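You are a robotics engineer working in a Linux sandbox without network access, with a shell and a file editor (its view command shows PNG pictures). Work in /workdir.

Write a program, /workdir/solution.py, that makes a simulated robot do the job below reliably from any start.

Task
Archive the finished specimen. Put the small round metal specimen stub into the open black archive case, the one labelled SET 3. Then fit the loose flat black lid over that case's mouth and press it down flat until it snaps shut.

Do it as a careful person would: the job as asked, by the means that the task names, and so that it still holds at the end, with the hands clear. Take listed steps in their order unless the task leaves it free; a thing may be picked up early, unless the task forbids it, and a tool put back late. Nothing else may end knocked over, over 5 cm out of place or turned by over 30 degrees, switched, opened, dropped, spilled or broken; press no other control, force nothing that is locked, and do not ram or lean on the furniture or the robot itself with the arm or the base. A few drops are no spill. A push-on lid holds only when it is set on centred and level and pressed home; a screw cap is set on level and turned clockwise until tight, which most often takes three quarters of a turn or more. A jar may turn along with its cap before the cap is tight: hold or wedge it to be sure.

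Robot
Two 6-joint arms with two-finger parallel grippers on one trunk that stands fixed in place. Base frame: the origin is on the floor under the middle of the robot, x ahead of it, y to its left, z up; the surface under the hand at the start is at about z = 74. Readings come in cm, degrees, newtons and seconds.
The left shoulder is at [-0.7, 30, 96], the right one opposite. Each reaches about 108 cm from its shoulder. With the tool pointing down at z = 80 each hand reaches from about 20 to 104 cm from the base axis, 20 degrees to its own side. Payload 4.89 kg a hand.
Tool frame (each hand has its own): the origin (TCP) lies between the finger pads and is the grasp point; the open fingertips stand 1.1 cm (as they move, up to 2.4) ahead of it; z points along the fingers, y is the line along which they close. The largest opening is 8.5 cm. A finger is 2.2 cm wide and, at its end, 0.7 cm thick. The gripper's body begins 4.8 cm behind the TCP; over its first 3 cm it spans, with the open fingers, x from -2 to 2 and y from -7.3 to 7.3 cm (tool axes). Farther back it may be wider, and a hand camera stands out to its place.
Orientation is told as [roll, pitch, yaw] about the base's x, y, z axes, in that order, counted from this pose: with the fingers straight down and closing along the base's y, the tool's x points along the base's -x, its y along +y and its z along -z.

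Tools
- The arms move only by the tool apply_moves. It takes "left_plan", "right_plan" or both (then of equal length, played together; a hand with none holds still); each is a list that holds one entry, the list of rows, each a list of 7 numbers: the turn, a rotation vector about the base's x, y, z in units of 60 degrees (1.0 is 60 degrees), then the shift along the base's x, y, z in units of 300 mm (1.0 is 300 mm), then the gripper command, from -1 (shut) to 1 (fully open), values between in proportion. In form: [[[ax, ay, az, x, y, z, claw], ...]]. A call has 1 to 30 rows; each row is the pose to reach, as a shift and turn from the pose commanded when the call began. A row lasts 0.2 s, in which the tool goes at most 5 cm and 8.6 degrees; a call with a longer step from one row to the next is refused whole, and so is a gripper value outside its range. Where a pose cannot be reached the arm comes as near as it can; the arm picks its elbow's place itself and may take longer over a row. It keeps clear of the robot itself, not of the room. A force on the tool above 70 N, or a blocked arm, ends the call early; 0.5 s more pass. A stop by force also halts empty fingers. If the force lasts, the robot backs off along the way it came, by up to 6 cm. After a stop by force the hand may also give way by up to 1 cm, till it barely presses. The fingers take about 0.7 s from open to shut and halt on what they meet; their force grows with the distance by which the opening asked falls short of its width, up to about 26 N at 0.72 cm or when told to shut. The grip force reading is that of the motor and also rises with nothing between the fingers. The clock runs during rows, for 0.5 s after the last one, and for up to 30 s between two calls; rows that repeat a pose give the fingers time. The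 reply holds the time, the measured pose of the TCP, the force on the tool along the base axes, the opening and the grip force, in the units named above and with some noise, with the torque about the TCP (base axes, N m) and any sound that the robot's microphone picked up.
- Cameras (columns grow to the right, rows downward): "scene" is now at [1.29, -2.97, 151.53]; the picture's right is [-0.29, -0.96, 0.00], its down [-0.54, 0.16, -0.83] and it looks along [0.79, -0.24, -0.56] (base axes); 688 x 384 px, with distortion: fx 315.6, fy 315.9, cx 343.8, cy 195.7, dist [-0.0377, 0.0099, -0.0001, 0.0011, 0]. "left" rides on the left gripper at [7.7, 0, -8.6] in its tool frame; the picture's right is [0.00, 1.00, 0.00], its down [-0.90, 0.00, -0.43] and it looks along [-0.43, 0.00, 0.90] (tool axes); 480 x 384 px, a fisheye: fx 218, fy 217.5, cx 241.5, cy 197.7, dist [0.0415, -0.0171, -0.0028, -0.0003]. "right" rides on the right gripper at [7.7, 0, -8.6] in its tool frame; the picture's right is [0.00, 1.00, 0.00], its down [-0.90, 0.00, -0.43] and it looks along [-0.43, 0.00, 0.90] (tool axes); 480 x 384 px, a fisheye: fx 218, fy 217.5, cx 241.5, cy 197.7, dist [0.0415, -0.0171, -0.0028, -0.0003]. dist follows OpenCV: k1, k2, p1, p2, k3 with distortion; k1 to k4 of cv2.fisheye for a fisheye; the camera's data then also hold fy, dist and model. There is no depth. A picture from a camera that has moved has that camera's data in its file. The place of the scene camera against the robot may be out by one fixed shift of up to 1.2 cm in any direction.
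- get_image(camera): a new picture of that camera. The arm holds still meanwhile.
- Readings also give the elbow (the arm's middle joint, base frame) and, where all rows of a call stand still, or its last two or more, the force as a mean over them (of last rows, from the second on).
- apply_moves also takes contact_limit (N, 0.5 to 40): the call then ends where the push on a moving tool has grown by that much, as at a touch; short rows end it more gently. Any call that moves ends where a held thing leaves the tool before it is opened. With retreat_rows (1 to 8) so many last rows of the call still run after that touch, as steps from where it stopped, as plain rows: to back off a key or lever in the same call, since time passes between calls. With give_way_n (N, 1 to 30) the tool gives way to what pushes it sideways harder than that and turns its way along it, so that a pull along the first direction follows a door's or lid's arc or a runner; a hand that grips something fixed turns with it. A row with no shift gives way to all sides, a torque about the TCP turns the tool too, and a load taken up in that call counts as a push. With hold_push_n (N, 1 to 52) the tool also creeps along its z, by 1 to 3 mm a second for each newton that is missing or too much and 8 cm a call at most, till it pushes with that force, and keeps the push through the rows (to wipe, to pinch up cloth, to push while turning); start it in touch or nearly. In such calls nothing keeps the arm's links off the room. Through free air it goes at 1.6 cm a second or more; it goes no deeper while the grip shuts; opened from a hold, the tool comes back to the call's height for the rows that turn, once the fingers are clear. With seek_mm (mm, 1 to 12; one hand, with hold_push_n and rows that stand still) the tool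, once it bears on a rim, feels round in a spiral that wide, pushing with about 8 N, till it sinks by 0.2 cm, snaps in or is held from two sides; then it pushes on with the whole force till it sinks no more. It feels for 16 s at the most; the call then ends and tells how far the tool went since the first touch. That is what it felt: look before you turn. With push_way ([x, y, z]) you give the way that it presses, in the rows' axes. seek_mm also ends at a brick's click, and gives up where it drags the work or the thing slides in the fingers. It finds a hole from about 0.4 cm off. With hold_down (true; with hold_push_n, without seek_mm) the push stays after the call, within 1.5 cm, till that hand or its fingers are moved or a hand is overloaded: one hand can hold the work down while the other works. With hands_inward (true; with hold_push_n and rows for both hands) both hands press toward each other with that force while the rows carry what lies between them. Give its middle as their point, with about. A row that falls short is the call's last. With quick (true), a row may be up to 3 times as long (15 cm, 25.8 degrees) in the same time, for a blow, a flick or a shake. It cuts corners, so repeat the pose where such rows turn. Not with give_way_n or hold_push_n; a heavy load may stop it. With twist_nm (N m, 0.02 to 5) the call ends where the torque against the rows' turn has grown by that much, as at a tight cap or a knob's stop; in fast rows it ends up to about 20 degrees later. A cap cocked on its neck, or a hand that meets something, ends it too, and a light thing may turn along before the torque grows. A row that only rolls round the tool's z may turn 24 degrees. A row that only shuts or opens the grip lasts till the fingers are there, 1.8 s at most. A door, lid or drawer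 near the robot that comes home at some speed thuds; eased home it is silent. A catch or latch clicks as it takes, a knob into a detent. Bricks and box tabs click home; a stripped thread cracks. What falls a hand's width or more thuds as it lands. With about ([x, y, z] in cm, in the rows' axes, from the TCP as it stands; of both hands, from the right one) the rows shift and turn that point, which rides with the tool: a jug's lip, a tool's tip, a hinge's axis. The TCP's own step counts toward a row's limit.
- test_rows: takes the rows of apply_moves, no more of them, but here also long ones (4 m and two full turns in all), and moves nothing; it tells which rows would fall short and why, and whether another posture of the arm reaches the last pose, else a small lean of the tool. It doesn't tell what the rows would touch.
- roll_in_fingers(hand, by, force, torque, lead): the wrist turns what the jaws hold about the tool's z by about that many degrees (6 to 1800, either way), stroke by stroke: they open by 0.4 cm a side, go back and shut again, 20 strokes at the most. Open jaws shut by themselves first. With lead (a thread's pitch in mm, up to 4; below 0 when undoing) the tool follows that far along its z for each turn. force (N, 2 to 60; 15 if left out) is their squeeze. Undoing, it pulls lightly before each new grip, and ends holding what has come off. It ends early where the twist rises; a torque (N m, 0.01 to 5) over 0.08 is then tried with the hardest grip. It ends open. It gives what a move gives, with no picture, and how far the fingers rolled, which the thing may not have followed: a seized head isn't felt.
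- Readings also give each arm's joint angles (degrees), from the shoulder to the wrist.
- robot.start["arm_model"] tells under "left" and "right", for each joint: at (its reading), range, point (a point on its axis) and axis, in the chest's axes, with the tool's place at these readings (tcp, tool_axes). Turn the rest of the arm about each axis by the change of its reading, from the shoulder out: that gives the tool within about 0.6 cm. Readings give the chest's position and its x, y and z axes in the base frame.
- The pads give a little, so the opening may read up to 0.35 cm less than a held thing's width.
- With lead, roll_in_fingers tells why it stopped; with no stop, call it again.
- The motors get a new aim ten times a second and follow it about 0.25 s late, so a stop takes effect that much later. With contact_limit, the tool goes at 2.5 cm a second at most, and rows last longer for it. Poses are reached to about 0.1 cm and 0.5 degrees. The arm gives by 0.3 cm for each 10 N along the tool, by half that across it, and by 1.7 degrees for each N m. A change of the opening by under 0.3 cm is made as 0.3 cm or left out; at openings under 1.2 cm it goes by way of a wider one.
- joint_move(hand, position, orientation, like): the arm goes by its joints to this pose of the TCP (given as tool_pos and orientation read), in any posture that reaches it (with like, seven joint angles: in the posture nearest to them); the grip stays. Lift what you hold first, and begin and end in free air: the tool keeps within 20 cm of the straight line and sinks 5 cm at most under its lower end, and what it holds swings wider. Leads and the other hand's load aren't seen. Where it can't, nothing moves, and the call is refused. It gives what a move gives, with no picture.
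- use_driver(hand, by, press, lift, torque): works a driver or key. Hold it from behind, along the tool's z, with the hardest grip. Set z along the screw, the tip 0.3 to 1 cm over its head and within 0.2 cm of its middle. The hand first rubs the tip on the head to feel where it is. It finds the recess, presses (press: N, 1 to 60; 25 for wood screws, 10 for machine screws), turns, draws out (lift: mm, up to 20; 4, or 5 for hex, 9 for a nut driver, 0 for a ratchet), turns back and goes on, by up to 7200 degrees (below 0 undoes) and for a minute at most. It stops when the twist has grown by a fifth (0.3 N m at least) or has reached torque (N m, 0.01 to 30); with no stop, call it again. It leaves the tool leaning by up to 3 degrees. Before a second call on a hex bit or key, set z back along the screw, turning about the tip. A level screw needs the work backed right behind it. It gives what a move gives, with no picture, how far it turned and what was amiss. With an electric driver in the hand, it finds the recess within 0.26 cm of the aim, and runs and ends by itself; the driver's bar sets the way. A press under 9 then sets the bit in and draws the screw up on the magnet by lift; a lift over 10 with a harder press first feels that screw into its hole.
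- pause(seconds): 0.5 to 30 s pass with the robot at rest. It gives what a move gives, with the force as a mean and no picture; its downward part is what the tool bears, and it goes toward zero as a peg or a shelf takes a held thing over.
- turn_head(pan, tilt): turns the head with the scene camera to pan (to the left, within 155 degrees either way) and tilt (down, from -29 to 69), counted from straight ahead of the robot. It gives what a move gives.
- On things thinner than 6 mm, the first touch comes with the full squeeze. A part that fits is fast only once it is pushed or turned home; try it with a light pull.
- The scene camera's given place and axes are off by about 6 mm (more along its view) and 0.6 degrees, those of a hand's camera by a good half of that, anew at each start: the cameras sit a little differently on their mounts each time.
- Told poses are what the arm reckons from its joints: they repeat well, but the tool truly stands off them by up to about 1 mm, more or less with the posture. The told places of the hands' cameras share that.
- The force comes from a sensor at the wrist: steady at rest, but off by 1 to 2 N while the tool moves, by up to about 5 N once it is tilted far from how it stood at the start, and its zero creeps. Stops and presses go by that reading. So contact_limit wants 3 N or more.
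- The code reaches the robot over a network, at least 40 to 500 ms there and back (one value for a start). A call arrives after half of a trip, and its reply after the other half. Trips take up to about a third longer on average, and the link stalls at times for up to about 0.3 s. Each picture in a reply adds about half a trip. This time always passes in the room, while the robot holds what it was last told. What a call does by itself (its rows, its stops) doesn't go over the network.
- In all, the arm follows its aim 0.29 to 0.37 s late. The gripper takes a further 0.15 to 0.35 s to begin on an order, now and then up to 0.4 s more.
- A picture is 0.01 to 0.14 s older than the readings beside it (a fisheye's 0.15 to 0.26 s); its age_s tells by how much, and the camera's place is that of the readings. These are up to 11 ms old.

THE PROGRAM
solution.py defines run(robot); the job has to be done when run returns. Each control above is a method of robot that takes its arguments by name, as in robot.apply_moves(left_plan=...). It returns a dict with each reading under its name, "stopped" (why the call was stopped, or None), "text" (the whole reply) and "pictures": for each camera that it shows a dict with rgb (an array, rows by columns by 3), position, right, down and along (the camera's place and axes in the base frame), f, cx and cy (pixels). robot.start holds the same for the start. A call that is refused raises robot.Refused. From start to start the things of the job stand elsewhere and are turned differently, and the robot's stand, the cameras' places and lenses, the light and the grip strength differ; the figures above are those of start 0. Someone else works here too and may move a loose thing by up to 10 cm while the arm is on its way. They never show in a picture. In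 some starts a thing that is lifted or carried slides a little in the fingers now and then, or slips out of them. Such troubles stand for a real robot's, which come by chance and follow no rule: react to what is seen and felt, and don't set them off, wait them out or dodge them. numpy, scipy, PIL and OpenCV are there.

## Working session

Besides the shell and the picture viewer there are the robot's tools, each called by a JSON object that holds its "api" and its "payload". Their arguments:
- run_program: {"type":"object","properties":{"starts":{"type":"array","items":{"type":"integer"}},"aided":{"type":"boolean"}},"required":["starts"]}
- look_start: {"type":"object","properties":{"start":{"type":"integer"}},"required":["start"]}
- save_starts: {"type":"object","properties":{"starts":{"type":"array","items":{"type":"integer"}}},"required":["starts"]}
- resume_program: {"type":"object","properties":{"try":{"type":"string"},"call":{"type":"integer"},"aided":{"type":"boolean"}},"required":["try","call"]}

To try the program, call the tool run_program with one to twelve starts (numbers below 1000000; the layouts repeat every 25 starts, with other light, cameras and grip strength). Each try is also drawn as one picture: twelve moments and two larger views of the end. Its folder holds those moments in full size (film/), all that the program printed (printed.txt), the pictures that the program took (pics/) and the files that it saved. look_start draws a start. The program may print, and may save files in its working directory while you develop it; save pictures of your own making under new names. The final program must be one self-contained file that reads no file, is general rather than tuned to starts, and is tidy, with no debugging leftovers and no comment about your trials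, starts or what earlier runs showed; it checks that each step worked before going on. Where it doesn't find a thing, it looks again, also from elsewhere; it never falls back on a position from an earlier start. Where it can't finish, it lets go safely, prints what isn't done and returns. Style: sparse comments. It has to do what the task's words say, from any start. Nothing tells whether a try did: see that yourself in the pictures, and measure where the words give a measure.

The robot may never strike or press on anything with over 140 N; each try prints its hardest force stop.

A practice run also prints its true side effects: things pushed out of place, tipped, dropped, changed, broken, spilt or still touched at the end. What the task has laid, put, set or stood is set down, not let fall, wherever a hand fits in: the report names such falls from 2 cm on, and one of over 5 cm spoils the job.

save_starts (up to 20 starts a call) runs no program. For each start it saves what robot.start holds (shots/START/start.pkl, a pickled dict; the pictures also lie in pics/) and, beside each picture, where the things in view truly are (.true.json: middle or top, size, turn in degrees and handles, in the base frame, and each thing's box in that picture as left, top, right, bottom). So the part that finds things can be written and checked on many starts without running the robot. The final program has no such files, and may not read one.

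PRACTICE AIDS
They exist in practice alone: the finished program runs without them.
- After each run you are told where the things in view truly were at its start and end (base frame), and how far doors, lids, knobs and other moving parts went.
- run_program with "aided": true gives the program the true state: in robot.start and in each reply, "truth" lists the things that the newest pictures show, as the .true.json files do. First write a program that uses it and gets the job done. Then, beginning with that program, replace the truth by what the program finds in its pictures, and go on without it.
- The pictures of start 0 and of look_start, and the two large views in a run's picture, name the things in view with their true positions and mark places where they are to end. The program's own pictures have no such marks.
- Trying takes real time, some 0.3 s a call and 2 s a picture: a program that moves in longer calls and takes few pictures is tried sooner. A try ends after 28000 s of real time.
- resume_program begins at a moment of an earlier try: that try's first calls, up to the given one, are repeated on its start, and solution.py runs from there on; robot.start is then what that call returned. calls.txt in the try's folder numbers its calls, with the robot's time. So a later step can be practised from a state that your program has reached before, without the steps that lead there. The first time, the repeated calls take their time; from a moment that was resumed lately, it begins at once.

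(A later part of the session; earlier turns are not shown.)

```bash
cd /workdir/dev; sed -n 1,480p p3_job.py
```

```text
STUB_TRIES = (("right", 5.2, 1.5), ("left", 5.2, 0.6), ("right", 5.2, 0.6), ("left", 3.8, 0.3), ("right", 3.8, 0.3))
STUB_SPHERES = [(-0.6, 0, 2.0, 0.8), (0.6, 0, 2.0, 0.8)]
STUB_LEAN = {"left": 0, "right": -20}
STUB_LEVEL = TABLE + STUB_HEIGHT / 2
DEEP_BITES, SHALLOW_BITE, ASIDE = (2.8, 2.0, 1.2), 0.48, 2.4
GRIP_WIDTHS = {"stub": (1.5, 3.3), "lid": (6.75, 7.5)}
SIDE_VIEWS = ((2, 13, 5), (2, -13, 5), (2, 15, 9), (-2, 12, 5), (-2, -16, 12), (2, 18, 13), (-8, 16, 10))
OVERVIEWS = (((12, 22), (22, 7)), ((8, 34), (6, 12)), ((30, 14), (20, 2)))
PARKING = {"left": (12, 72, 114), "right": (12, 6, 116)}
OTHER = {"left": "right", "right": "left"}
VIEWPOINTS = (("left", 26, 58, 113), ("left", 10, 56, 104), ("left", 22, 84, 110),
              ("right", 5, 40, 104), ("right", 12, 22, 110), ("right", 14, 4, 112), ("right", 30, 8, 112))


class Mishap(Exception):
    """A step failed; the caller may look again and retry."""


class Arms:
    """Moves the hands round the known obstacles and takes their pictures."""

    def __init__(self, robot):
        self.robot, self.state = robot, robot.start
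        self.opening = {hand: OPEN for hand in SIDE}
        self.load = {hand: None for hand in SIDE}
        self.mount = {hand: np.zeros(6) for hand in SIDE}
        self.bench = self.case = self.lid = self.held = self.perch = None
        self.snapped = False

    def pose(self, hand):
        return np.array([*self.state[hand + "_tool_pos"], *self.state[hand + "_orientation"]])

    def width(self, hand):
        return self.state[hand + "_width"]

    def look(self, camera):
        picture = self.robot.get_image(camera=camera)["pictures"][camera]
        if camera == "scene":
            return View(picture)
        view = View(picture, self.pose(camera), self.width(camera))
        view.correct(self.mount[camera])
        return view

    def boxes(self, *without, above=TABLE):
        boxes = {name: (self.bench, *box) for name, box in FIXTURES.items()}
        if self.case is not None:
            boxes["case"] = slab(spot_of(self.case), TABLE, RIM + LID_THICK)
        if self.lid is not None:
            boxes["lid"] = slab(spot_of(self.lid), TABLE, self.lid[2])
        return [box for name, box in boxes.items() if name not in without and box[2][2] > above + 0.3]

    def shape(self, hand):
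        spheres = hand_spheres(self.width(hand))
        if self.load[hand] == "stub":
            return np.vstack([spheres, STUB_SPHERES])
        if self.load[hand] == "lid":
            edges = place(self.held, lattice(np.linspace(-8.1, 8.1, 7), [-3.2, 3.2], [-0.3])) @ FINGERS_DOWN
            return np.vstack([spheres, np.column_stack([edges, np.full(len(edges), 0.5)])])
        return spheres

    def choose(self, hand, poses, costs=0.0, shape=None, need=0.8, above=TABLE):
        """The pose with the best balance of clearance and cost, or None if none is clear."""
        gaps = clearance(hand, np.array(poses), self.shape(hand) if shape is None else shape, self.boxes(above=above))
        return pick(poses, gaps, costs, need)

    def play(self, hand, poses, **options):
        start = self.pose(hand)
        turns = Rotation.from_matrix(attitude(poses) @ attitude(start).T).as_rotvec(degrees=True)
        claw = np.full(len(poses), 2 * self.opening[hand] / OPEN - 1)
        rows = np.column_stack([turns / 60, (poses[:, :3] - start[:3]) / 30, claw])
        reply = self.state = self.robot.apply_moves(**{hand + "_plan": [rows.tolist()]}, **options)
        self.snapped |= "snap" in str(reply.get("heard"))
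        load = self.load[hand]
        if load and reply["stopped"]:
            self.state = self.robot.pause(seconds=1.0)
        if load and not GRIP_WIDTHS[load][0] < self.width(hand) < GRIP_WIDTHS[load][1]:
            self.load[hand] = None
            self.dropped(load, start, self.pose(hand))
            raise Mishap(f"the {load} slipped out of the {hand} hand")
        if "leant on" in reply["text"]:
            raise Mishap(f"the {hand} arm touched something")
        return reply

    def dropped(self, thing, before, after):
        """Told when a load has left the hand somewhere between these two poses."""

    def move(self, hand, goal):
        for _ in range(2):
            start = self.pose(hand)
            count = int(1.6 * max(np.linalg.norm(goal[:3] - start[:3]) / 4.4, np.abs(goal[3:] - start[3:]).sum() / 7.5)) + 2
            ease = (1 - np.cos(np.linspace(0, np.pi, count + 1)[1:, None])) / 2
            for poses in np.array_split(start + ease * (goal - start), (count + 29) // 30):
                if self.play(hand, poses)["stopped"] or np.linalg.norm(self.state[hand + "_contact_force"]) > 10:
                    self.perch = self.perch or (hand, start)
                    raise Mishap(f"the {hand} arm met something on its way")
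            if stride(self.pose(hand), goal) < 0.6:
                return
        raise Mishap(f"the {hand} arm did not get where it was sent")

    def plan(self, hand, goal):
        return route(hand, self.pose(hand), goal, self.shape(hand), self.boxes(), self.bench, bool(self.load[hand]))

    def travel(self, hand, goal):
        if goal is None or self.choose(hand, [goal], need=0.0) is None:
            raise Mishap(f"no clear pose for the {hand} hand")
        self.perch, way = None, self.plan(hand, goal)
        if way is None:
            raise Mishap(f"no clear way for the {hand} hand")
        for corner in way:
            if stride(self.pose(hand), corner) > 0.4:
                self.move(hand, corner)
        self.perch = hand, goal

    def back_off(self):
        """Return to where the last planned way ended, which is in free air."""
        perch, self.perch = self.perch, None
        if perch is not None and stride(self.pose(perch[0]), perch[1]) > 0.6:
            self.move(*perch)

    def settle(self, hand, goal, tolerance):
        for _ in range(4):
            self.move(hand, goal)
            if np.linalg.norm(self.pose(hand)[:2] - goal[:2]) < tolerance:
                break

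    def feel(self, hand, goal, step=0.25):
        """Go slowly to the goal and tell whether a touch ended the move first."""
        start = self.pose(hand)
        poses = between(start, goal, min(30, int(stride(start, goal) / step) + 1))
        return bool(self.play(hand, poses, contact_limit=3.5)["stopped"])

    def stay(self, hand, rows, **options):
        return self.play(hand, np.array([self.pose(hand)] * rows), **options)

    def fingers(self, hand, opening):
        if opening != self.opening[hand]:
            self.opening[hand], self.load[hand] = opening, None
            self.stay(hand, 2)

    def grasp(self, hand, thing):
        before = self.opening[hand]
        self.fingers(hand, 0.0)
        low, high = GRIP_WIDTHS[thing]
        if not low < self.width(hand) < high:
            self.fingers(hand, before)
            raise Mishap(f"the {hand} hand missed the {thing}")
        self.load[hand] = thing

    def hover(self, hand, point, yaw=None):
        """Bring the hand to a viewpoint, or as near to it as the arm and the room allow."""
        offsets = lattice([0, -4, -8, -14], [0, -4, 4], [0, 3, 7, 14])
        poses = [pose_at(point + offset, self.bench[2] if yaw is None else yaw) for offset in offsets]
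        self.travel(hand, self.choose(hand, poses, 0.2 * np.abs(offsets).sum(1)))
        return self.look(hand)

    def park(self, hand):
        self.travel(hand, pose_at(at(self.bench, *PARKING[hand]), self.bench[2]))


def grip_on_lid(x, lean, bite):
    """The hand's pose in the lid's frame, holding it at x with the fingertips this far below its top."""
    depth = bite - corner_drop(lean)
    return backed(pose_at((x - max(depth - 0.3, -0.6) * np.tan(np.radians(lean)), 0, -depth), 0, lean), tip_reach(WIDTH))


def pick(options, gaps, costs, need):
    merit = np.where(gaps > need, np.minimum(gaps, 3.0) - costs, -np.inf)
    return options[merit.argmax()] if np.isfinite(merit.max()) else None


class Job(Arms):
    def __init__(self, robot):
        super().__init__(robot)
        self.stub = self.lost_at = self.lid_home = None
        self.letdowns = []
        self.stored = self.raised = self.released = False

    def dropped(self, thing, before, after):
        poses = compose(np.array([before, after]), self.held)
        log("LOST", thing, local(self.bench, poses[1, :3]))
        if thing == "stub":
            self.lost_at = poses[1, :3]
            self.released = (np.abs(local(spot_of(self.case), poses[:, :3])[:, :2]) < [LENGTH / 2 - 1, WIDTH / 2 - 1]).all()
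        elif same_place(poses[1], self.case, 4.0):
            self.lid = pose_at((*poses[1, :2], RIM + LID_THICK), poses[1, 5])

    def locate_bench(self):
        views = [self.look(camera) for camera in ("scene", "left", "right")]
        for pan in (0, -25, 25, None):
            bench, score = find_bench(views)
            if score > 0.15:
                self.bench = bench
                return views
            if pan is not None:
                self.state = self.robot.turn_head(pan=pan, tilt=42)
                views[0] = self.look("scene")
        raise Mishap("the bench was not found")

    def survey(self):
        views = self.locate_bench()
        for hand in SIDE:
            if self.pose(hand)[2] < 119:
                self.move(hand, shifted(self.pose(hand), UP * (120 - self.pose(hand)[2])))
        left = self.hover("left", at(self.bench, *VIEWPOINTS[0][1:]))
        right = self.overview(OVERVIEWS[0])
        self.bench, score = find_bench([left] + right, self.bench)
        spot = find_case(right + views[:1], self.bench)
        self.case = pose_at((*spot[:2], RIM), spot[2])
        log("bench", self.bench, score, "case", self.case)
        self.calibrate(right[1])
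        for view in right:
            view.correct(self.mount["right"])
        self.bench, _ = find_bench(right, self.bench)
        self.lid = find_lid(right, self.bench)
        stub, score = self.spot_stub(left)
        self.stub = stub if score > 0.3 else None
        log("bench", self.bench, "lid", self.lid)

    def overview(self, points):
        return [self.hover("right", at(self.bench, x, y, 116)) for x, y in points]

    def look_into_case(self, first=10):
        """Measure the case from straight above its mouth."""
        for height in (first, 10, 14, 7):
            yaw = wrap(self.case[5], 180)
            view = self.hover("right", at((*self.case[:2], yaw), 3, 0, RIM + height), yaw)
            case = measure_case(view, self.bench, self.case)
            log("into", case)
            if case is None:
                spot = find_case([view, self.hover("right", at(self.bench, 20, 10, 116))], self.bench)
                self.case = pose_at((*spot[:2], RIM), spot[2])
                continue
            steady, self.case = np.linalg.norm(case[:2] - self.case[:2]) < 1.5, case
            if steady:
                return view
        raise Mishap("the open case was not found")

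    def calibrate(self, far):
        """Find the right camera's mounting error from views of the rim with the wrist turned."""
        views = [self.look_into_case()]
        for side in (-90, 90):
            poses = [pose_at(at((*self.case[:2], self.case[5] + side), 5, 0, RIM + z), wrap(self.case[5] + side)) for z in (9, 13, 18)]
            pose = self.choose("right", poses, np.arange(3) * 0.3, need=1.5)
            if pose is not None and abs(pose[5]) < 135:
                self.travel("right", pose)
                views.append(self.look("right"))
        yaw = wrap(self.case[5], 180)
        views.append(self.hover("right", at((*self.case[:2], yaw), 2, 12, RIM + 7), yaw))
        case, error = fit_face(views + [far], self.case, CASE_LEEWAY, True, calibrate=True)
        log("calibrated", len(views), case, error)
        if case is not None:
            self.case, self.mount["right"] = case, error

    def spot_stub(self, view, near=None):
        """The likeliest stub in the view, lying any way up, and its score."""
        surfaces = [(self.bench, (0, 0, 0), (BENCH_DEPTH, BENCH_SPAN, TABLE), 0), (self.bench, *FIXTURES["shut cases"])]
        surfaces += [] if self.lid is None else [slab(spot_of(self.lid), TABLE, self.lid[2])]
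        best = None, 0.0
        for surface in surfaces:
            for *point, score in stub_candidates(view, surface, self.boxes(above=surface[2][2]), near):
                if score > best[1] and sum(np.linalg.norm(point - other) < 1.5 for other in self.letdowns) < 2:
                    best = np.array(point), score
        log("spot stub", *best)
        return best

    def search_stub(self):
        """Look round from where the stub was last known; None if there is no sign of it."""
        viewpoints = [(hand, at(self.bench, *point)) for hand, *point in VIEWPOINTS]
        if self.lost_at is not None:
            hand = "left" if local(self.bench, self.lost_at)[1] > 44 else "right"
            viewpoints.append((hand, np.array([*self.lost_at[:2], TABLE + 26])))
            viewpoints.sort(key=lambda item: np.linalg.norm((item[1] - self.lost_at)[:2]))
        best = None, 0.3 if self.released else 0.18
        for hand, point in viewpoints:
            self.park(OTHER[hand])
            self.fingers(hand, OPEN)
            best = max(best, self.spot_stub(self.hover(hand, point)), key=lambda item: item[1])
            if best[1] > 0.3:
                break
        return best[0]

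    def find_stub(self):
        """Look for the stub in the case, if it has been lifted that high, and then round the bench."""
        if self.raised:
            self.fingers("right", OPEN)
            self.stored = any(stub_shows_inside(self.look_into_case(height), self.case) for height in (10, 5, 7))
            if self.stored:
                return
            self.search_lid()
        self.stub = self.search_stub()
        if self.stub is None and not self.released:
            raise Mishap("the stub was not found")
        if self.stub is None:
            print("The stub does not show in the dark case, but it left the hand in its mouth and lies nowhere else.")
            self.stored = True

    def stub_grasp(self):
        """The hand to take the stub with, its pose and its opening."""
        surface = self.stub[2] - STUB_HEIGHT / 2
        options = lattice(np.arange(-120, 121, 15), [0, -10, 10, -20, 20, -30, -38, -45])
        tips = [at((*self.stub[:2], yaw), min(-0.018 * lean, 0.55), 0, surface + 0.12 + corner_drop(lean)) for yaw, lean in options]
        poses = [backed(pose_at(tip, yaw, lean), tip_reach(2 * STUB_RADIUS)) for tip, (yaw, lean) in zip(tips, options)]
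        for hand, opening, need in STUB_TRIES:
            costs = np.abs(options - [0, STUB_LEAN[hand]]) @ [0.003, 0.03] + 0.2 * np.maximum(-30 - options[:, 1], 0)
            grasp = self.choose(hand, poses, costs, hand_spheres(opening), need, surface)
            if grasp is not None:
                return hand, grasp, opening
        self.forget_stub()
        raise Mishap("no hand can get at the stub")

    def forget_stub(self):
        self.letdowns.append(self.stub)
        self.stub, self.lost_at = None, self.stub

    def measure_stub(self, hand):
        view = self.look(hand)
        if not self.mount[hand].any():
            self.mount[hand] = mounting_error(view.lens, view.tool, view.width)
            view.correct(self.mount[hand])
        seen = upright_stub(view, self.stub)
        log("ring", seen, self.mount[hand][:3])
        if seen is None:
            seen, score = self.spot_stub(view, self.stub)
            if score < 0.18:
                self.forget_stub()
                raise Mishap("the stub is not where it was seen")
        return seen

    def pick_stub(self):
        for _ in range(4):
            hand, grasp, opening = self.stub_grasp()
            self.park(OTHER[hand])
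            self.fingers(hand, opening)
            self.travel(hand, backed(grasp, 6))
            seen = self.measure_stub(hand)
            shift, self.stub = seen - self.stub, seen
            if np.linalg.norm(shift) < 0.8:
                break
        else:
            raise Mishap("the stub does not stay in one place")
        grasp = shifted(grasp, shift)
        self.move(hand, backed(grasp, 3.6))
        self.letdowns.append(self.stub)
        if self.feel(hand, grasp, 0.4) and stride(self.pose(hand), grasp) > 0.5:
            raise Mishap("a finger met something beside the stub")
        self.grasp(hand, "stub")
        self.held = compose(inverse(grasp), pose_at(self.stub, grasp[5]))
        self.stub, self.perch, self.letdowns = None, None, []
        self.raised = self.released = False
        self.move(hand, shifted(grasp, 1.5 * UP))

    def set_down(self, hand, places, costs=0.0):
        """Lower the load at the best of these places until it touches, and let go. Gives its pose there."""
        goal = self.choose(hand, [shifted(compose(place, inverse(self.held)), 1.5 * UP) for place in places], costs)
        self.travel(hand, goal)
        if not self.feel(hand, shifted(goal, -2.4 * UP), 0.15):
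            raise Mishap(f"the {self.load[hand]} did not touch down")
        self.fingers(hand, min(self.width(hand) + 2, OPEN))
        self.perch, left = None, compose(self.pose(hand), self.held)
        self.move(hand, backed(self.pose(hand), 6))
        return left

    def set_stub_down(self, hand):
        """Set the stub down in front of the binder, where both hands reach it."""
        options = lattice([8.0, 6.0], [45.0, 48.0], [0, -30, -60, -90, 30])
        places = [pose_at(at(self.bench, x, y, STUB_LEVEL), yaw) for x, y, yaw in options]
        costs = 0.003 * np.abs(options[:, 2] - self.pose(hand)[5]) + 0.1 * (options[:, 1] - options[:, 0])
        self.stub = np.array([*self.set_down(hand, places, costs)[:2], STUB_LEVEL])

    def insertion(self):
        """The deepest clear pose in the case, with the fingers closing along its length."""
        tilts = [0, -4, 4, -8, 8, -12, 12]
        options = lattice([-90, 90], tilts, tilts, [0, 1.5, 3, 4.5, 6], [0, -1, 1, -2.5, 2.5])
        poses = np.array([pose_at(at(spot_of(self.case), along, 0, RIM - 3 + rise + 0.07 * max(abs(pitch), abs(roll))),
                                  wrap(self.case[5] + side), pitch, roll) for side, pitch, roll, rise, along in options])
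        poses[:, :3] += 4.4 * tool_axes(poses)[:, :, 2]
        costs = 0.06 * np.abs(options[:, 1:3]).sum(1) + 0.35 * options[:, 3] + 0.2 * np.abs(options[:, 4]) + 0.001 * options[:, 0]
        shape, gaps = np.vstack([hand_spheres(3.6), STUB_SPHERES]), []
        for back in (0, 3, 6, 10):
            stage = poses - back * np.pad(tool_axes(poses)[:, :, 2], ((0, 0), (0, 3)))
            fits = (clearance("right", stage, shape, walls(spot_of(self.case))) > 0.55) & (np.abs(poses[:, 5]) < 135)
            gaps.append(np.where(fits, clearance("right", stage, shape, self.boxes("case")), -9))
        goal = pick(poses, 2.5 * np.min(gaps, 0), costs, 0.0)
        if goal is None:
            raise Mishap("the hand cannot get into the case")
        return goal

    def case_is_steady(self):
        case = measure_case(self.look("right"), self.bench, self.case)
        log("case check", case)
        if case is None:
            return False
        steady = same_place(case, self.case, 0.4)
        if not steady:
            self.case = case
        return steady

    def level_way(self, top):
        """Corner poses that keep the stub level: low to a free spot near the case, straight up, and across."""
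        # A level stub that slips out stays where it lands; a tilted one rolls away.
        end, shape = compose(top, self.held)[:3], self.shape("right")
        points = place(self.bench, lattice(np.arange(6, 19, 2), np.arange(6, 33, 2), [STUB_LEVEL]))
        room = np.min([box_distance(points, box) for box in self.boxes()], 0)
        costs = 0.2 * np.linalg.norm(points[:, :2] - end[:2], axis=1) - np.interp(room, [0, 3.5, 5.5], [-5, 3.5, 5.5])
        options = [(cost + 0.008 * abs(yaw - top[5]), *point[:2], yaw) for point, cost in zip(points, costs)
                   for yaw in (top[5], top[5] / 2, 0, -top[5] / 2)]
        need = min(1.0, clearance("right", top, shape, self.boxes())[0] - 0.2)
        for _, x, y, yaw in sorted(options)[:200]:
            stops = [compose(pose_at(point, yaw), inverse(self.held)) for point in ((x, y, TABLE + 7), (x, y, end[2]), end)]
            poses = np.concatenate([stops[:1]] + [between(a, b, 20) for a, b in zip(stops, stops[1:] + [top])])
            if clearance("right", poses, shape, self.boxes()).min() > need:
                way = self.plan("right", stops[0])
                if way is not None and max(corner[2] for corner in way) < stops[0][2] + 1:
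                    return way + stops[1:]
        return []

    def insert_stub(self):
        goal = self.insertion()
        top = backed(goal, RIM + 7 - goal[2])
        log("insertion", goal)
        for corner in self.level_way(top) if self.pose("right")[2] < RIM else []:
            self.raised = corner[2] > RIM
            self.move("right", corner)
        self.raised = True
        self.travel("right", top)
        if not self.case_is_steady():
            self.look_into_case()
            raise Mishap("the case is not where it was seen")
        if self.feel("right", backed(goal, RIM + 1.5 - goal[2]), 0.5):
            raise Mishap("the hand met the rim")
        if mouth_shows(self.look("right"), self.case) < 0.7:
            raise Mishap("the hand is not in the case's mouth")
        self.feel("right", goal, 0.4)
        self.fingers("right", 3.6)
        self.released, self.lost_at = True, goal[:3]
        self.back_off()

    def store_stub(self):
        for _ in range(10):
            if self.load["left"]:
                self.set_stub_down("left")
            elif self.load["right"]:
                self.insert_stub()
            elif self.stub is not None:
                self.pick_stub()
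            else:
                self.find_stub()
            if self.stored:
                return
        raise Mishap("the stub is not in the case yet")

    def seat(self):
        return pose_at((*self.case[:2], RIM + LID_THICK), wrap(self.case[5], 180))

    def search_lid(self):
        for points in OVERVIEWS:
            self.lid = find_lid(self.overview(points), self.bench)
            if self.lid is not None:
                return

    def view_lid(self, near, reach):
        """The lid's pose as seen from straight above where it is thought to lie, or None."""
        yaw = wrap(near[5], 180)
        self.fingers("right", OPEN)
        view = self.hover("right", at((*near[:2], yaw), 1.5, 0, near[2] + 7), yaw)
        bare = near[2] > RIM and mouth_shows(view, self.case) > 0.75
        lid = None if bare else fit_lid([view], near, reach)
        log("lid", lid, None if lid is None else compose(inverse(self.seat()), lid), mouth_shows(view, self.case))
        return None if lid is None else pose_at(lid[:3], wrap(lid[5], 180))

    def measure_lid(self):
        self.lid = self.view_lid(self.lid, 3.0)
        if self.lid is None:
            raise Mishap("the lid is not where it was seen")
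        if self.lid_home is None:
            self.lid_home = self.lid

    def lid_grip(self, bites, targets):
```

```bash
cd /workdir/dev; sed -n 480,700p p3_job.py; cat h.py; cat show.py; cat lg.sh; cat sm.py; cat mkx.sh; ls /workdir; ls /workdir/*/ | head -80
```

```text
    def lid_grip(self, bites, targets):
        """The hand's pose in the lid's frame and the target to lay the lid at, chosen for room at both ends."""
        choices, gaps, costs = [], [], []
        for bite in bites:
            options = lattice(np.arange(0, -37, -4), [0, -1, -2, -3])
            grips = np.array([grip_on_lid(x, pitch, bite) for pitch, x in options])
            here = clearance("right", compose(self.lid, grips), hand_spheres(OPEN), self.boxes("lid", above=self.lid[2] - bite + 0.3))
            for rank, target in enumerate(targets):
                there = clearance("right", compose(target, grips), hand_spheres(WIDTH + 0.4), self.boxes("lid", "case", above=target[2] - bite + 0.3))
                choices += [(grip, target) for grip in grips]
                gaps += list(np.minimum(np.minimum(here + 0.2, there), 1.3))
                costs += list(options @ [-0.02, -0.25] - 0.8 * bite + 0.04 * rank)
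        choice = pick(choices, np.array(gaps), np.array(costs), 0.4)
        log("grip", choice, max(gaps))
        if choice is None:
            raise Mishap("the hand has no room to take the lid")
        return choice

    def take_lid(self, grip):
        grasp = compose(self.lid, grip)
        above = shifted(grasp, (2.3 - min(grip[2], 1.5)) * UP)
        self.travel("right", shifted(above, 1.5 * UP))
        self.settle("right", above, 0.15)
        lid, self.lid = self.lid, None
        if self.feel("right", grasp) and stride(self.pose("right"), grasp) > 0.4:
            raise Mishap("a finger met something beside the lid")
        self.grasp("right", "lid")
        # The pads centre the lid and square it up.
        self.held, self.perch = compose(inverse(self.pose("right")), lid) * [1, 0, 1, 0, 1, 0], None

    def lid_poses(self, offsets):
        """Clear poses that hold the lid level and in line with the case, at these offsets from its seat."""
        for offset in offsets:
            pose = compose(compose(self.seat(), pose_at(offset)), inverse(self.held))
            if self.choose("right", [pose], need=0.5) is not None:
                yield pose

    def watch_case(self):
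        """Look past the held lid; if the case has been moved, measure it anew from two viewpoints."""
        views = []
        for pose in self.lid_poses(SIDE_VIEWS):
            self.travel("right", pose)
            view = self.look("right")
            view.held_lid = compose(view.tool, self.held)
            case = measure_case(view, self.bench, self.case)
            log("side", case)
            if case is None:
                continue
            if same_place(case, self.case, 0.5):
                both = fit_face(views + [view], case, CASE_LEEWAY, True)[0] if views else self.case
                self.case = case if both is None else both
                return
            self.case, views = case, [view]
        raise Mishap("the case was not seen beside the lid")

    def lay_lid(self, target, height):
        """Lower the lid onto the rim from this height and let go."""
        goal = compose(target, inverse(self.held))
        self.settle("right", shifted(goal, height * UP), 0.07)
        self.perch = "right", shifted(goal, (height + 2) * UP)
        if not self.feel("right", shifted(goal, -0.7 * UP), 0.1):
            raise Mishap("the lid did not meet the case")
        log("seat", self.pose("right") - goal)
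        self.fingers("right", WIDTH + 0.4)
        self.lid = target
        self.back_off()

    def weigh(self):
        self.state = self.robot.pause(seconds=1.5)
        return -self.state["right_contact_force"][2]

    def put_lid_back(self):
        """Return the lid to where it first lay, unless it proves to be fast on the case."""
        self.take_lid(self.lid_grip([SHALLOW_BITE], [self.lid_home])[0])
        start, tare = self.pose("right"), self.weigh()
        self.move("right", shifted(start, 0.8 * UP))
        log("weight", self.weigh() - tare)
        if self.weigh() - tare > 2.0 and start[2] > RIM:
            self.snapped = True
            return self.lay_lid(self.seat(), 0.8)
        self.move("right", shifted(start, 3 * UP))
        self.lid = self.set_down("right", [self.lid_home])

    def fetch_lid(self):
        """Carry the lid in a deep grip and lay it on the rim a little aside, with one finger in the mouth."""
        self.fingers("right", OPEN)
        self.look_into_case()
        self.measure_lid()
        if self.lid[2] < self.lid_home[2] - 1:
            self.put_lid_back()
            self.measure_lid()
        bites = [bite for bite in (*DEEP_BITES, SHALLOW_BITE) if self.lid[2] - bite > TABLE + 0.1]
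        grip, target = self.lid_grip(bites, [compose(self.seat(), pose_at((x, y, 0))) for x in (0, -2, -4) for y in (ASIDE, -ASIDE)])
        offset, rise = compose(inverse(self.seat()), target), target[2] + 5 - self.lid[2]
        self.take_lid(grip)
        self.move("right", shifted(self.pose("right"), 3.5 * UP))
        self.travel("right", shifted(self.pose("right"), (rise - 3.5) * UP))
        self.watch_case()
        self.travel("right", next(self.lid_poses([offset[:3] + 4.5 * UP]), None))
        self.lay_lid(compose(self.seat(), offset), 3.0)

    def centre_lid(self):
        """Take the lid by the very fingertips, which stay above the rim, and shift it onto its seat."""
        self.take_lid(self.lid_grip([SHALLOW_BITE], [self.seat()])[0])
        self.move("right", shifted(self.pose("right"), 0.6 * UP))
        self.lay_lid(self.seat(), 0.6)

    def press_lid(self):
        """Press on the lid's middle with shut fingers, harder each time, until it snaps."""
        options = lattice([0, -1, -2, -3], [0, -3, -6, -9], [0, -3, -6])
        poses = [backed(compose(self.lid, pose_at((x, 0, 2), 0, pitch, roll)), tip_reach(0)) for x, pitch, roll in options]
        self.fingers("right", 0.0)
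        self.travel("right", self.choose("right", poses, np.abs(options) @ [0.5, 0.15, 0.25], above=self.lid[2]))
        if not self.feel("right", shifted(self.pose("right"), -2.6 * UP), 0.15):
            self.lid = None
            raise Mishap("the fingers did not meet the lid")
        for force in (20, 34, 50):
            if not self.snapped:
                self.stay("right", 6, hold_push_n=force, push_way=[0, 0, -1])
        self.stay("right", 6, hold_push_n=1.5, push_way=[0, 0, -1])
        self.back_off()

    def shut_case(self):
        if self.load["right"]:
            self.lid = self.set_down("right", [self.seat() if self.snapped else self.lid_home])
        if self.snapped:
            return
        if self.lid is None:
            self.lid = self.view_lid(self.seat(), 6.0)
        if self.lid is None:
            self.search_lid()
        if self.lid is None:
            raise Mishap("the lid was not found")
        if self.lid[2] < RIM:
            self.fetch_lid()
        self.measure_lid()
        for _ in range(2):
            if not same_place(self.lid, self.case, 0.3):
                self.centre_lid()
                self.measure_lid()
        if not same_place(self.lid, self.case, 0.5):
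            raise Mishap("the lid does not lie square on the case")
        self.press_lid()
        if not self.snapped:
            self.measure_lid()
            self.put_lid_back()
        if not self.snapped:
            raise Mishap("the lid did not snap")

    def withdraw(self):
        """Set down what is still held and take both hands out of the way."""
        for hand in SIDE:
            if self.load[hand] == "stub":
                self.set_stub_down(hand)
            elif self.load[hand] == "lid":
                self.set_down(hand, [self.lid_home])
            if self.bench is not None:
                self.park(hand)

    def attempt(self, step, tries):
        for _ in range(tries):
            try:
                self.back_off()
                step()
                return True
            except (Mishap, self.robot.Refused) as trouble:
                log("MISHAP", trouble)
                print(f"Trouble: {trouble}.")
        return False


def run(robot):
    job = Job(robot)
    if job.attempt(job.survey, 3) and job.attempt(job.store_stub, 12):
        job.attempt(job.shut_case, 8)
    if not job.attempt(job.withdraw, 3):
        print("Not done: the hands are not back out of the way.")
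    if not job.stored:
        print("Not done: the stub is not in the case.")
    print("Done: the stub is in the case and the lid has snapped shut." if job.snapped else "Not done: the lid is not fitted.")
exec(open('/workdir/dev/p1_vision.py').read()); exec(open('/workdir/dev/p2_model.py').read()); exec(open('/workdir/dev/p3_job.py').read())
from cam import truth, save
import pickle,time,re,glob
def log(*a): print(*a)
np.set_printoptions(precision=2,suppress=True,linewidth=200)
def rec(run): return pickle.load(open(f'/workdir/runs/{run}/rec.pkl','rb'))
def mount(run):
    m=re.search(r'calibrated.*\] \[(.*)\]',open(f'/workdir/runs/{run}/log.txt').read())
    return np.array(m.group(1).split(),float) if m else np.zeros(6)
def getview(run,c,r=None,cal=True):
    r=r or rec(run); k=c
    while r[k][0]=='get_image': k-=1
    s=r[k][2]; cam=r[c][1]['camera']; p=r[c][2]['pictures'][cam]
    if cam=='scene': return View(p)
    v=View(p,np.array([*s[cam+'_tool_pos'],*s[cam+'_orientation']]),s[cam+'_width'])
    if cal and cam=='right': v.correct(mount(run))
    return v
def draw(view,faces,s=2,pts=None):
    im=cv2.resize((255*(view.lens['rgb']/255.)**.6).astype(np.uint8),None,fx=s,fy=s,interpolation=cv2.INTER_CUBIC)
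    for f,col in zip(faces,((255,0,0),(0,255,0),(0,128,255))):
        if f is None: continue
        u,v,_=view.pixels(place(f,outline(0,0,0.7)[0]))
        for a,b in zip(u,v): cv2.circle(im,(int(a*s+s/2),int(b*s+s/2)),1,col,-1)
    return im
import sys,pickle,cv2,numpy as np
# show.py run:call[:cam] ...
ims=[]
for a in sys.argv[1:]:
    a=a.split(':'); r=pickle.load(open(f'/workdir/runs/{a[0]}/rec.pkl','rb'))
    for c in a[1].split(','):
        P=r[int(c)][2]['pictures']; p=P[a[2]] if len(a)>2 else list(P.values())[0]
        im=(255*(p['rgb']/255.)**.6).astype(np.uint8)[...,::-1]; im=cv2.resize(im,(600,480),interpolation=cv2.INTER_CUBIC)
        cv2.putText(im,f'{a[0]}:{c}',(2,14),0,.5,(0,255,255)); ims.append(im)
n=3 if len(ims)>4 or len(ims)==3 else 2
while len(ims)%n: ims.append(0*ims[0])
cv2.imwrite('/workdir/pics/o.png',np.vstack([np.hstack(ims[i:i+n]) for i in range(0,len(ims),n)]))
# lg.sh run [from [to]] : compact log
awk -v a=${2:-0} -v b=${3:-9999} '/^ *#[0-9]/{n=substr($1,2)+0} n>=a&&n<=b' /workdir/runs/$1/log.txt | grep -v ' image \(left\|right\)$XXX' | sed -e 's/, / /g; s/  */ /g; s/the force on the tool changed by as much.*/TOUCH/; s/stopped in row/row/; s/(\(left\|right\) hand)://; s/\[.contact_limit.\]/CL/' | cut -c1-170
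# one-line summaries of runs: sm.py prefix
import sys,glob,re,pickle,numpy as np
for d in sorted(glob.glob(f'/workdir/runs/{sys.argv[1]}_start*'),key=lambda p:int(p.split('start')[-1])):
    if not glob.glob(d+'/log.txt'): continue
    L=open(d+'/log.txt').read().split('\n'); out=[]; t0=None; dist=0; last=None
    for l in L:
        m=re.match(r'\s+#(\d+) t([\d.]+) (\w*) ([lr]) \[(.*?)\] \[(.*?)\] w([\d.]+) g([\d.-]+)',l)
        if m and m[3]=='':
            p=np.array(eval(m[5])); w=float(m[7]); g=float(m[8]); t=float(m[2])
            if t0 is not None: dist+=np.linalg.norm(p-last)
            if 'left the tool' in l: out.append(f'SLIP#{m[1]} {m[4]} {t-t0:.1f}s {dist:.0f}cm'); t0=None
            elif g>15 and w>1.4:
                if t0 is None: t0=t; dist=0
            else: t0=None
            last=p
            if 'snap' in l: out.append('snap '+re.search(r'F\[.*?\]',l)[0].split()[-1][:-1])
        if l.startswith('LOST'): out[-1:]=[(out[-1] if out else '')+' '+re.sub(r'\s+',' ',l[5:])]
        if l.startswith('MISHAP') and 'slipped' not in l: out.append('!'+l[7:])
        if l.startswith('seat'): out.append(re.sub(r'\s+',' ',l))
        if l.startswith('Traceback'): out.append('CRASH')
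    print(d.split('/')[-1],'; '.join(out))
cd /workdir/dev; (cat p1_vision.py p2_model.py p3_job.py; echo; cat $1; cat spy.py) > ../solution.py; python3 -m py_compile ../solution.py
__pycache__
dev
dump.py
pics
runs
shots
solution.py
start0
/workdir/__pycache__/:
solution.cpython-313.pyc

/workdir/dev/:
a.txt
b.txt
cam.py
close.pkl
e1.py
e10.py
e11.py
e12.py
e2.py
e3.py
e4.py
e5.py
e6.py
e7.py
e8.py
e9.py
ed.py
h.py
lay.py
layouts.pkl
lg.sh
lib0.py
mk.sh
mke.py
mkx.sh
p1_024.txt
p1_029.txt
p1_old.txt
p1_vision.py
p2_model.py
p2_old.txt
p3_024.txt
p3_029.txt
p3_job.py
p3_old.txt
room.py
room2.py
room3.py
room4.py
room5.py
show.py
sm.py
spy.py
stubdet.py
t1.py
t10.py
t11.py
t12.py
t13.py
t14.py
t15.py
t16.py
t17.py
t18.py
t2.py
t20.py
t21.py
t22.py
t23.py
t24.py
t25.py
t26.py
t27.py
t28.py
t29.py
t3.py
t30.py
t31.py
t32.py
t33.py
t34.py
t4.py
t5.py
t6.py
t7.py
t8.py
```

```bash
cd /workdir/dev; ls /workdir/runs | tail -30; ls /workdir/runs/031_start7; python3 sm.py 031; sh lg.sh 031_start7 | head -90
```

```text
025_start10
025_start2
025_start5
026_start10
026_start13
026_start2
027_start10
027_start13
028_start0
028_start10
028_start13
028_start16
028_start2
028_start5
029_start0
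029_start10
029_start13
029_start16
029_start2
029_start5
030_start20
030_start7
031_start1
031_start10
031_start12
031_start19
031_start22
031_start4
031_start5
031_start7
calls.txt
film
film.png
log.txt
pics
printed.txt
rec.pkl
solution.py
031_start1 !no clear pose for the left hand; !no clear pose for the left hand; !no clear pose for the left hand; !no clear pose for the left hand; !no clear pose for the left hand; !no clear pose for the left hand; !no clear pose for the left hand; !no clear pose for the left hand; !no clear pose for the left hand; !no clear pose for the left hand; !no clear pose for the left hand; !no clear pose for the left hand
031_start4 seat [ 0.04 -0. 0.45 0.1 -0. 0.23]; seat [ 0.01 0.03 0.13 0.2 0. -0.27]; snap 19.5
031_start5 !the left hand missed the stub; SLIP#41 r 4.6s 20cm stub [ 8.64 27.99 80.99]; !the stub is not where it was seen; !the stub is not where it was seen; !the stub is not where it was seen; !the stub is not where it was seen; !the stub is not where it was seen; !the stub is not where it was seen; !the stub is not where it was seen; !the stub is not where it was seen; !the stub is not where it was seen; !the stub is not where it was seen
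031_start7 !the left hand missed the stub; !the stub is not where it was seen; !no hand can get at the stub; !no hand can get at the stub; !the stub is not where it was seen; !no hand can get at the stub; !no hand can get at the stub; !the stub is not where it was seen; !the stub is not where it was seen; !the stub is not where it was seen; !the stub is not where it was seen; !the stub was not found
031_start10 !the left hand missed the stub; seat [ 0.01 0.05 0.51 -0.3 0. -0.13]; seat [ 0.03 0.02 0.16 0.1 -0. 0.07]; snap 18.9
031_start12 !the left hand missed the stub; !the stub is not where it was seen; seat [ 0.04 0. -0. -0.2 -0.1 -0.12]; seat [-0.06 -0.02 0.15 -0.1 -0. -0.12]; snap 33.8
031_start19 seat [ 0.03 -0. -0.02 0.1 -0.1 -0.05]; seat [ 0.04 0.03 0.17 -0.1 -0. -0.15]; snap 33.8
031_start22 SLIP#31 r 7.0s 41cm stub [16.06 9.94 80.98]; seat [ 0.01 -0.03 0.25 -0.1 0. 0.24]; seat [ 0.05 -0.02 0.13 0. -0. -0.06]; snap 34.1
 #1 image scene
 #2 image left
 #3 image right
 #4 t4.5 l [75.33 25.19 113.05] [0.0 0.0 0.0] w8.53 g0.1 F[-0.7 -0.1 0.1] 
 #5 image left
 #6 t7.5 r [61.26 -10.82 115.96] [0.0 0.0 0.0] w8.53 g0.1 F[0.6 -0.2 0.5] 
 #7 image right
 #8 t9.9 r [71.09 -25.86 115.98] [0.2 0.1 -0.5] w8.53 g0.1 F[0.2 0.4 0.3] 
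 #9 image right
bench [ 48.49 -32.36 -0.66] 0.36 case [ 66.54 -27.57 92.4 0. 0. -30.66]
 #10 t12.9 r [69.2 -29.12 102.52] [-0.1 0.1 -30.3] w8.53 g0.0 F[0.6 -0.5 0.7] 
 #11 image right
into [ 66.81 -27.08 92.4 -0. 0. -29.48]
 #12 t18.0 r [64.32 -31.41 101.37] [-0.1 -0.1 -119.8] w8.53 g0.1 F[0.2 0.5 0.4] 
 #13 image right
 #14 t22.9 r [66.81 -27.1 101.35] [0.0 0.0 -29.4] w8.53 g0.0 F[0.6 -0.3 -0.5] 
 #15 t27.5 r [69.24 -22.7 101.4] [0.0 -0.1 60.4] w8.53 g0.1 F[0.8 0.5 0.2] 
 #16 image right
 #17 t32.6 r [74.5 -17.62 99.45] [0.0 0.0 -29.3] w8.53 g0.1 F[-0.2 0.2 0.6] 
 #18 image right
calibrated 4 [ 67.14 -27.07 92.4 -0. -0. -28.86] [ 0.06 0.22 -0.12 -0.48 0.45 -0.65]
find lid [ 59.07 -10.19 0.01] 78.1 0.69
spot stub [88.05 14.68 74.9 ] 0.89
bench [ 49.08 -32.2 0.01] lid [ 59.07 -10.19 78.1 0. 0. 0.01]
 #19 t38.8 r [61.05 -26.16 116.01] [0.0 -0.2 -0.1] w8.53 g0.0 F[0.1 0.0 -0.1] 
 #20 t40.5 l [75.38 25.14 113.02] [0.0 0.0 0.0] w5.25 g0.0 F[-0.2 0.0 0.2] 
 #21 t44.8 l [85.42 17.24 81.99] [-0.1 -30.2 -45.0] w5.25 g0.0 F[-0.8 1.9 -1.7] 
 #22 image left
ring [87.68 14.68 74.9 ] [-0.27 -0.08 0.05]
 #23 t46.0 l [85.97 16.47 79.86] [0.4 -29.9 -45.2] w5.25 g0.1 F[-0.4 1.8 -1.3] 
 #24 t48.7 l [87.19 15.12 76.73] [-0.1 -30.1 -45.0] w5.25 g0.1 F[-0.4 2.0 -1.9] CL 
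 #25 t50.6 l [87.2 15.13 76.74] [-0.1 -30.2 -45.0] w0.0 g28.1 F[-0.4 2.2 -1.8] 
 #26 t52.3 l [87.2 15.13 76.74] [-0.1 -30.2 -45.0] w5.2 g0.0 F[-0.1 1.7 -2.1] 
MISHAP the left hand missed the stub
 #27 t53.8 l [85.39 17.28 81.97] [-0.4 -29.9 -44.8] w5.2 g0.0 F[0.0 1.4 -2.5] 
 #28 t55.3 l [85.9 16.44 82.35] [0.2 -20.0 -45.1] w5.2 g0.1 F[-0.3 1.5 -1.5] 
 #29 image left
ring None [-0.27 -0.08 0.05]
spot stub None 0.0
MISHAP the stub is not where it was seen
 #30 t57.5 l [85.87 16.43 82.45] [0.2 -20.0 -45.1] w8.48 g0.0 F[0.0 1.3 -1.6] 
 #31 t61.2 l [87.77 18.62 99.93] [0.2 0.0 -0.3] w8.48 g0.1 F[0.1 -0.3 -0.3] 
 #32 image left
spot stub [89.75 5.75 74.9 ] 0.34
MISHAP no hand can get at the stub
 #33 t67.5 l [61.06 39.86 114.01] [0.0 0.0 0.1] w8.48 g0.1 F[0.3 -0.1 0.0] 
 #34 t70.8 r [75.69 1.68 106.95] [0.0 -0.1 -0.1] w8.53 g0.0 F[0.0 -0.7 0.2] 
 #35 image right
spot stub [68.33 -9.14 74.9 ] 0.17
 #36 t76.5 r [61.16 -26.13 116.04] [-0.2 0.2 -0.1] w8.53 g0.1 F[0.6 0.0 0.0] 
 #37 t79.0 l [75.03 25.77 112.97] [0.0 0.1 0.1] w8.48 g0.0 F[-0.5 0.4 0.1] 
 #38 image left
spot stub [63.92 38.5 74.9 ] 0.2
 #39 t84.0 l [61.11 39.87 114.04] [-0.1 0.0 0.1] w8.48 g0.0 F[0.0 -0.5 0.2] 
 #40 t86.3 r [79.06 -24.25 111.95] [0.1 -0.1 -0.1] w8.53 g0.0 F[-0.2 -0.9 0.2] 
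 #41 image right
spot stub [68.33 -9.4 74.9 ] 0.17
 #42 t91.3 r [61.07 -10.12 110.01] [0.0 0.2 0.3] w8.53 g0.0 F[0.6 -0.4 0.5] 
 #43 image right
spot stub [66.11 43.64 74.9 ] 0.19
 #44 t96.0 r [61.04 -26.21 116.0] [0.3 -0.4 -0.2] w8.53 g0.1 F[0.2 -0.2 0.8] 
 #45 t98.3 l [59.0 23.83 104.01] [0.0 0.1 0.1] w8.48 g0.1 F[0.0 0.0 1.0] 
 #46 image left
spot stub [73.96 20.53 74.9 ] 0.15
 #47 t103.1 l [61.09 39.82 113.99] [-0.2 0.0 0.1] w8.48 g0.0 F[0.1 -0.4 0.3] 
 #48 t106.8 r [54.08 7.76 104.0] [-0.3 0.2 0.3] w8.53 g0.1 F[0.4 -0.4 0.8] 
 #49 image right
spot stub [63.34 37.92 74.9 ] 0.2
 #50 t113.0 r [63.1 -28.21 112.02] [0.1 0.2 -0.2] w8.53 g0.0 F[0.3 0.8 0.1] 
 #51 image right
spot stub [65.17 42.75 74.9 ] 0.14
 #52 t116.7 r [61.1 -26.17 115.97] [0.0 -0.2 0.3] w8.53 g0.0 F[1.2 -0.4 -0.1] 
 #53 t118.8 l [71.08 51.88 110.04] [0.0 -0.3 -0.4] w8.48 g0.1 F[-0.7 -0.5 -0.1] 
 #54 image left
spot stub [89.95 5.58 74.9 ] 0.33
MISHAP no hand can get at the stub
 #55 t123.4 l [61.06 39.72 113.92] [0.2 0.0 0.1] w8.48 g0.1 F[-0.2 0.1 0.3] 
 #56 t126.8 r [75.96 1.59 106.96] [0.2 0.0 -0.2] w8.53 g0.0 F[0.2 -0.8 0.3] 
 #57 image right
spot stub [64.02 37.9 74.9 ] 0.17
 #58 t132.6 r [61.05 -26.21 116.04] [0.0 -0.1 -0.2] w8.53 g0.1 F[0.9 0.2 1.1] 
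 #59 t135.1 l [75.04 25.78 113.02] [0.2 0.1 0.1] w8.48 g0.1 F[-0.5 -0.3 0.3] 
 #60 image left
spot stub [74.51 20.44 74.9 ] 0.16
 #61 t140.0 l [60.99 39.88 114.07] [-0.1 -0.1 0.0] w8.48 g0.0 F[0.1 -0.6 -0.1] 
 #62 t142.3 r [79.03 -24.16 112.01] [-0.2 0.2 0.3] w8.53 g0.1 F[0.4 -0.6 0.6] 
 #63 image right
spot stub [ 72.45 -20.84 74.9 ] 0.17
 #64 t147.5 r [61.13 -10.24 109.97] [0.2 -0.5 -0.3] w8.53 g0.1 F[0.5 0.5 0.4] 
 #65 image right
```

View /workdir/start0/pics/000_scene.png

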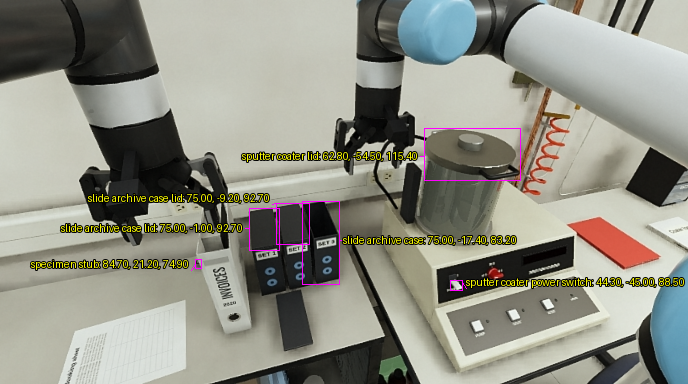

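```bash
cd /workdir/dev; python3 show.py 031_start7:5,22,29,32,35,54; python3 - <<'E'
import pickle,numpy as np
L=pickle.load(open('/workdir/dev/layouts.pkl','rb'))
print(type(L)); 
for k in (L if isinstance(L,dict) else range(len(L))):
    print(k,L[k])
E
```

```text
<class 'dict'>
0 (array([ 44., -27.,   0.]), array([ 75. , -17.4,  92.4,   0. ,   0. ,   0. ]), array([84.7, 21.2, 74.9]))
1 (array([ 44., -32.,   0.]), array([ 73. , -26.3,  92.4,   0. ,   0. ,  -6. ]), array([76.8, 12.2, 74.9]))
2 (array([ 54., -32.,   0.]), array([ 77.8, -25.1,  92.4,   0. ,   0. ,  -9. ]), array([95.6, 33.3, 74.9]))
3 (array([ 49., -32.,   0.]), array([ 59.1, -26.9,  92.4,   0. ,   0. ,  33. ]), array([84.8, 41.4, 74.9]))
4 (array([ 44., -27.,   0.]), array([ 66.5, -21.8,  92.4,   0. ,   0. ,  24. ]), array([78.7, 32.9, 74.9]))
5 (array([ 49., -27.,   0.]), array([ 82.4, -24.1,  92.4,   0. ,   0. ,  -6. ]), array([67.7, 17.4, 74.9]))
6 (array([ 54., -27.,   0.]), array([ 85. , -17.4,  92.4,   0. ,   0. ,   0. ]), array([89.7, 40. , 74.9]))
7 (array([ 49., -32.,   0.]), array([ 67.2, -27. ,  92.4,   0. ,   0. , -29. ]), array([87.8, 14.5, 74.9]))
8 (array([ 44., -37.,   0.]), array([ 66. , -33.9,  92.4,   0. ,   0. ,  11. ]), array([84.5,  7.2, 74.9]))
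9 (array([ 54., -32.,   0.]), array([ 72.5, -27.7,  92.4,   0. ,   0. , -22. ]), array([85.7, 44.1, 74.9]))
10 (array([ 54., -37.,   0.]), array([ 79.4, -34.6,  92.4,   0. ,   0. ,  -2. ]), array([74.6,  8.6, 74.9]))
11 (array([ 49., -27.,   0.]), array([ 80. , -17.4,  92.4,   0. ,   0. ,   0. ]), array([57.6, 19.4, 74.9]))
12 (array([ 49., -37.,   0.]), array([ 63.2, -31.7,  92.4,   0. ,   0. ,  -5. ]), array([80.2, 21.1, 74.9]))
13 (array([ 44., -32.,   0.]), array([ 54. , -25.2,  92.4,   0. ,   0. , -16. ]), array([86.3, 38.3, 74.9]))
14 (array([ 54., -32.,   0.]), array([ 78.8, -27.2,  92.4,   0. ,   0. ,  -7. ]), array([82.8, 33.1, 74.9]))
15 (array([ 44., -37.,   0.]), array([ 51.1, -32.5,  92.4,   0. ,   0. ,  10. ]), array([81.9, 33.1, 74.9]))
16 (array([ 44., -37.,   0.]), array([ 54.5, -28.2,  92.4,   0. ,   0. , -26. ]), array([74.5, 22.2, 74.9]))
17 (array([ 44., -32.,   0.]), array([ 65.6, -24.5,  92.4,   0. ,   0. ,   2. ]), array([80.7, 41. , 74.9]))
18 (array([ 49., -27.,   0.]), array([ 66.9, -21.4,  92.4,   0. ,   0. , -29. ]), array([86.1, 20. , 74.9]))
19 (array([ 49., -37.,   0.]), array([ 56.8, -28.5,  92.4,   0. ,   0. ,  13. ]), array([89.3, 14.5, 74.9]))
20 (array([ 49., -27.,   0.]), array([ 58.4, -19.7,  92.4,   0. ,   0. ,  40. ]), array([86. , 41.6, 74.9]))
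21 (array([ 44., -32.,   0.]), array([ 63.1, -27.3,  92.4,   0. ,   0. ,  -7. ]), array([75. , 33. , 74.9]))
22 (array([ 49., -32.,   0.]), array([ 80. , -22.4,  92.4,   0. ,   0. ,   0. ]), array([59.8, 13. , 74.9]))
23 (array([ 54., -27.,   0.]), array([ 68.2, -20.8,  92.4,   0. ,   0. ,  73. ]), array([84.2, 47.4, 74.9]))
24 (array([ 49., -32.,   0.]), array([ 60.6, -23.4,  92.4,   0. ,   0. ,  33. ]), array([82.2, 43.7, 74.9]))
```

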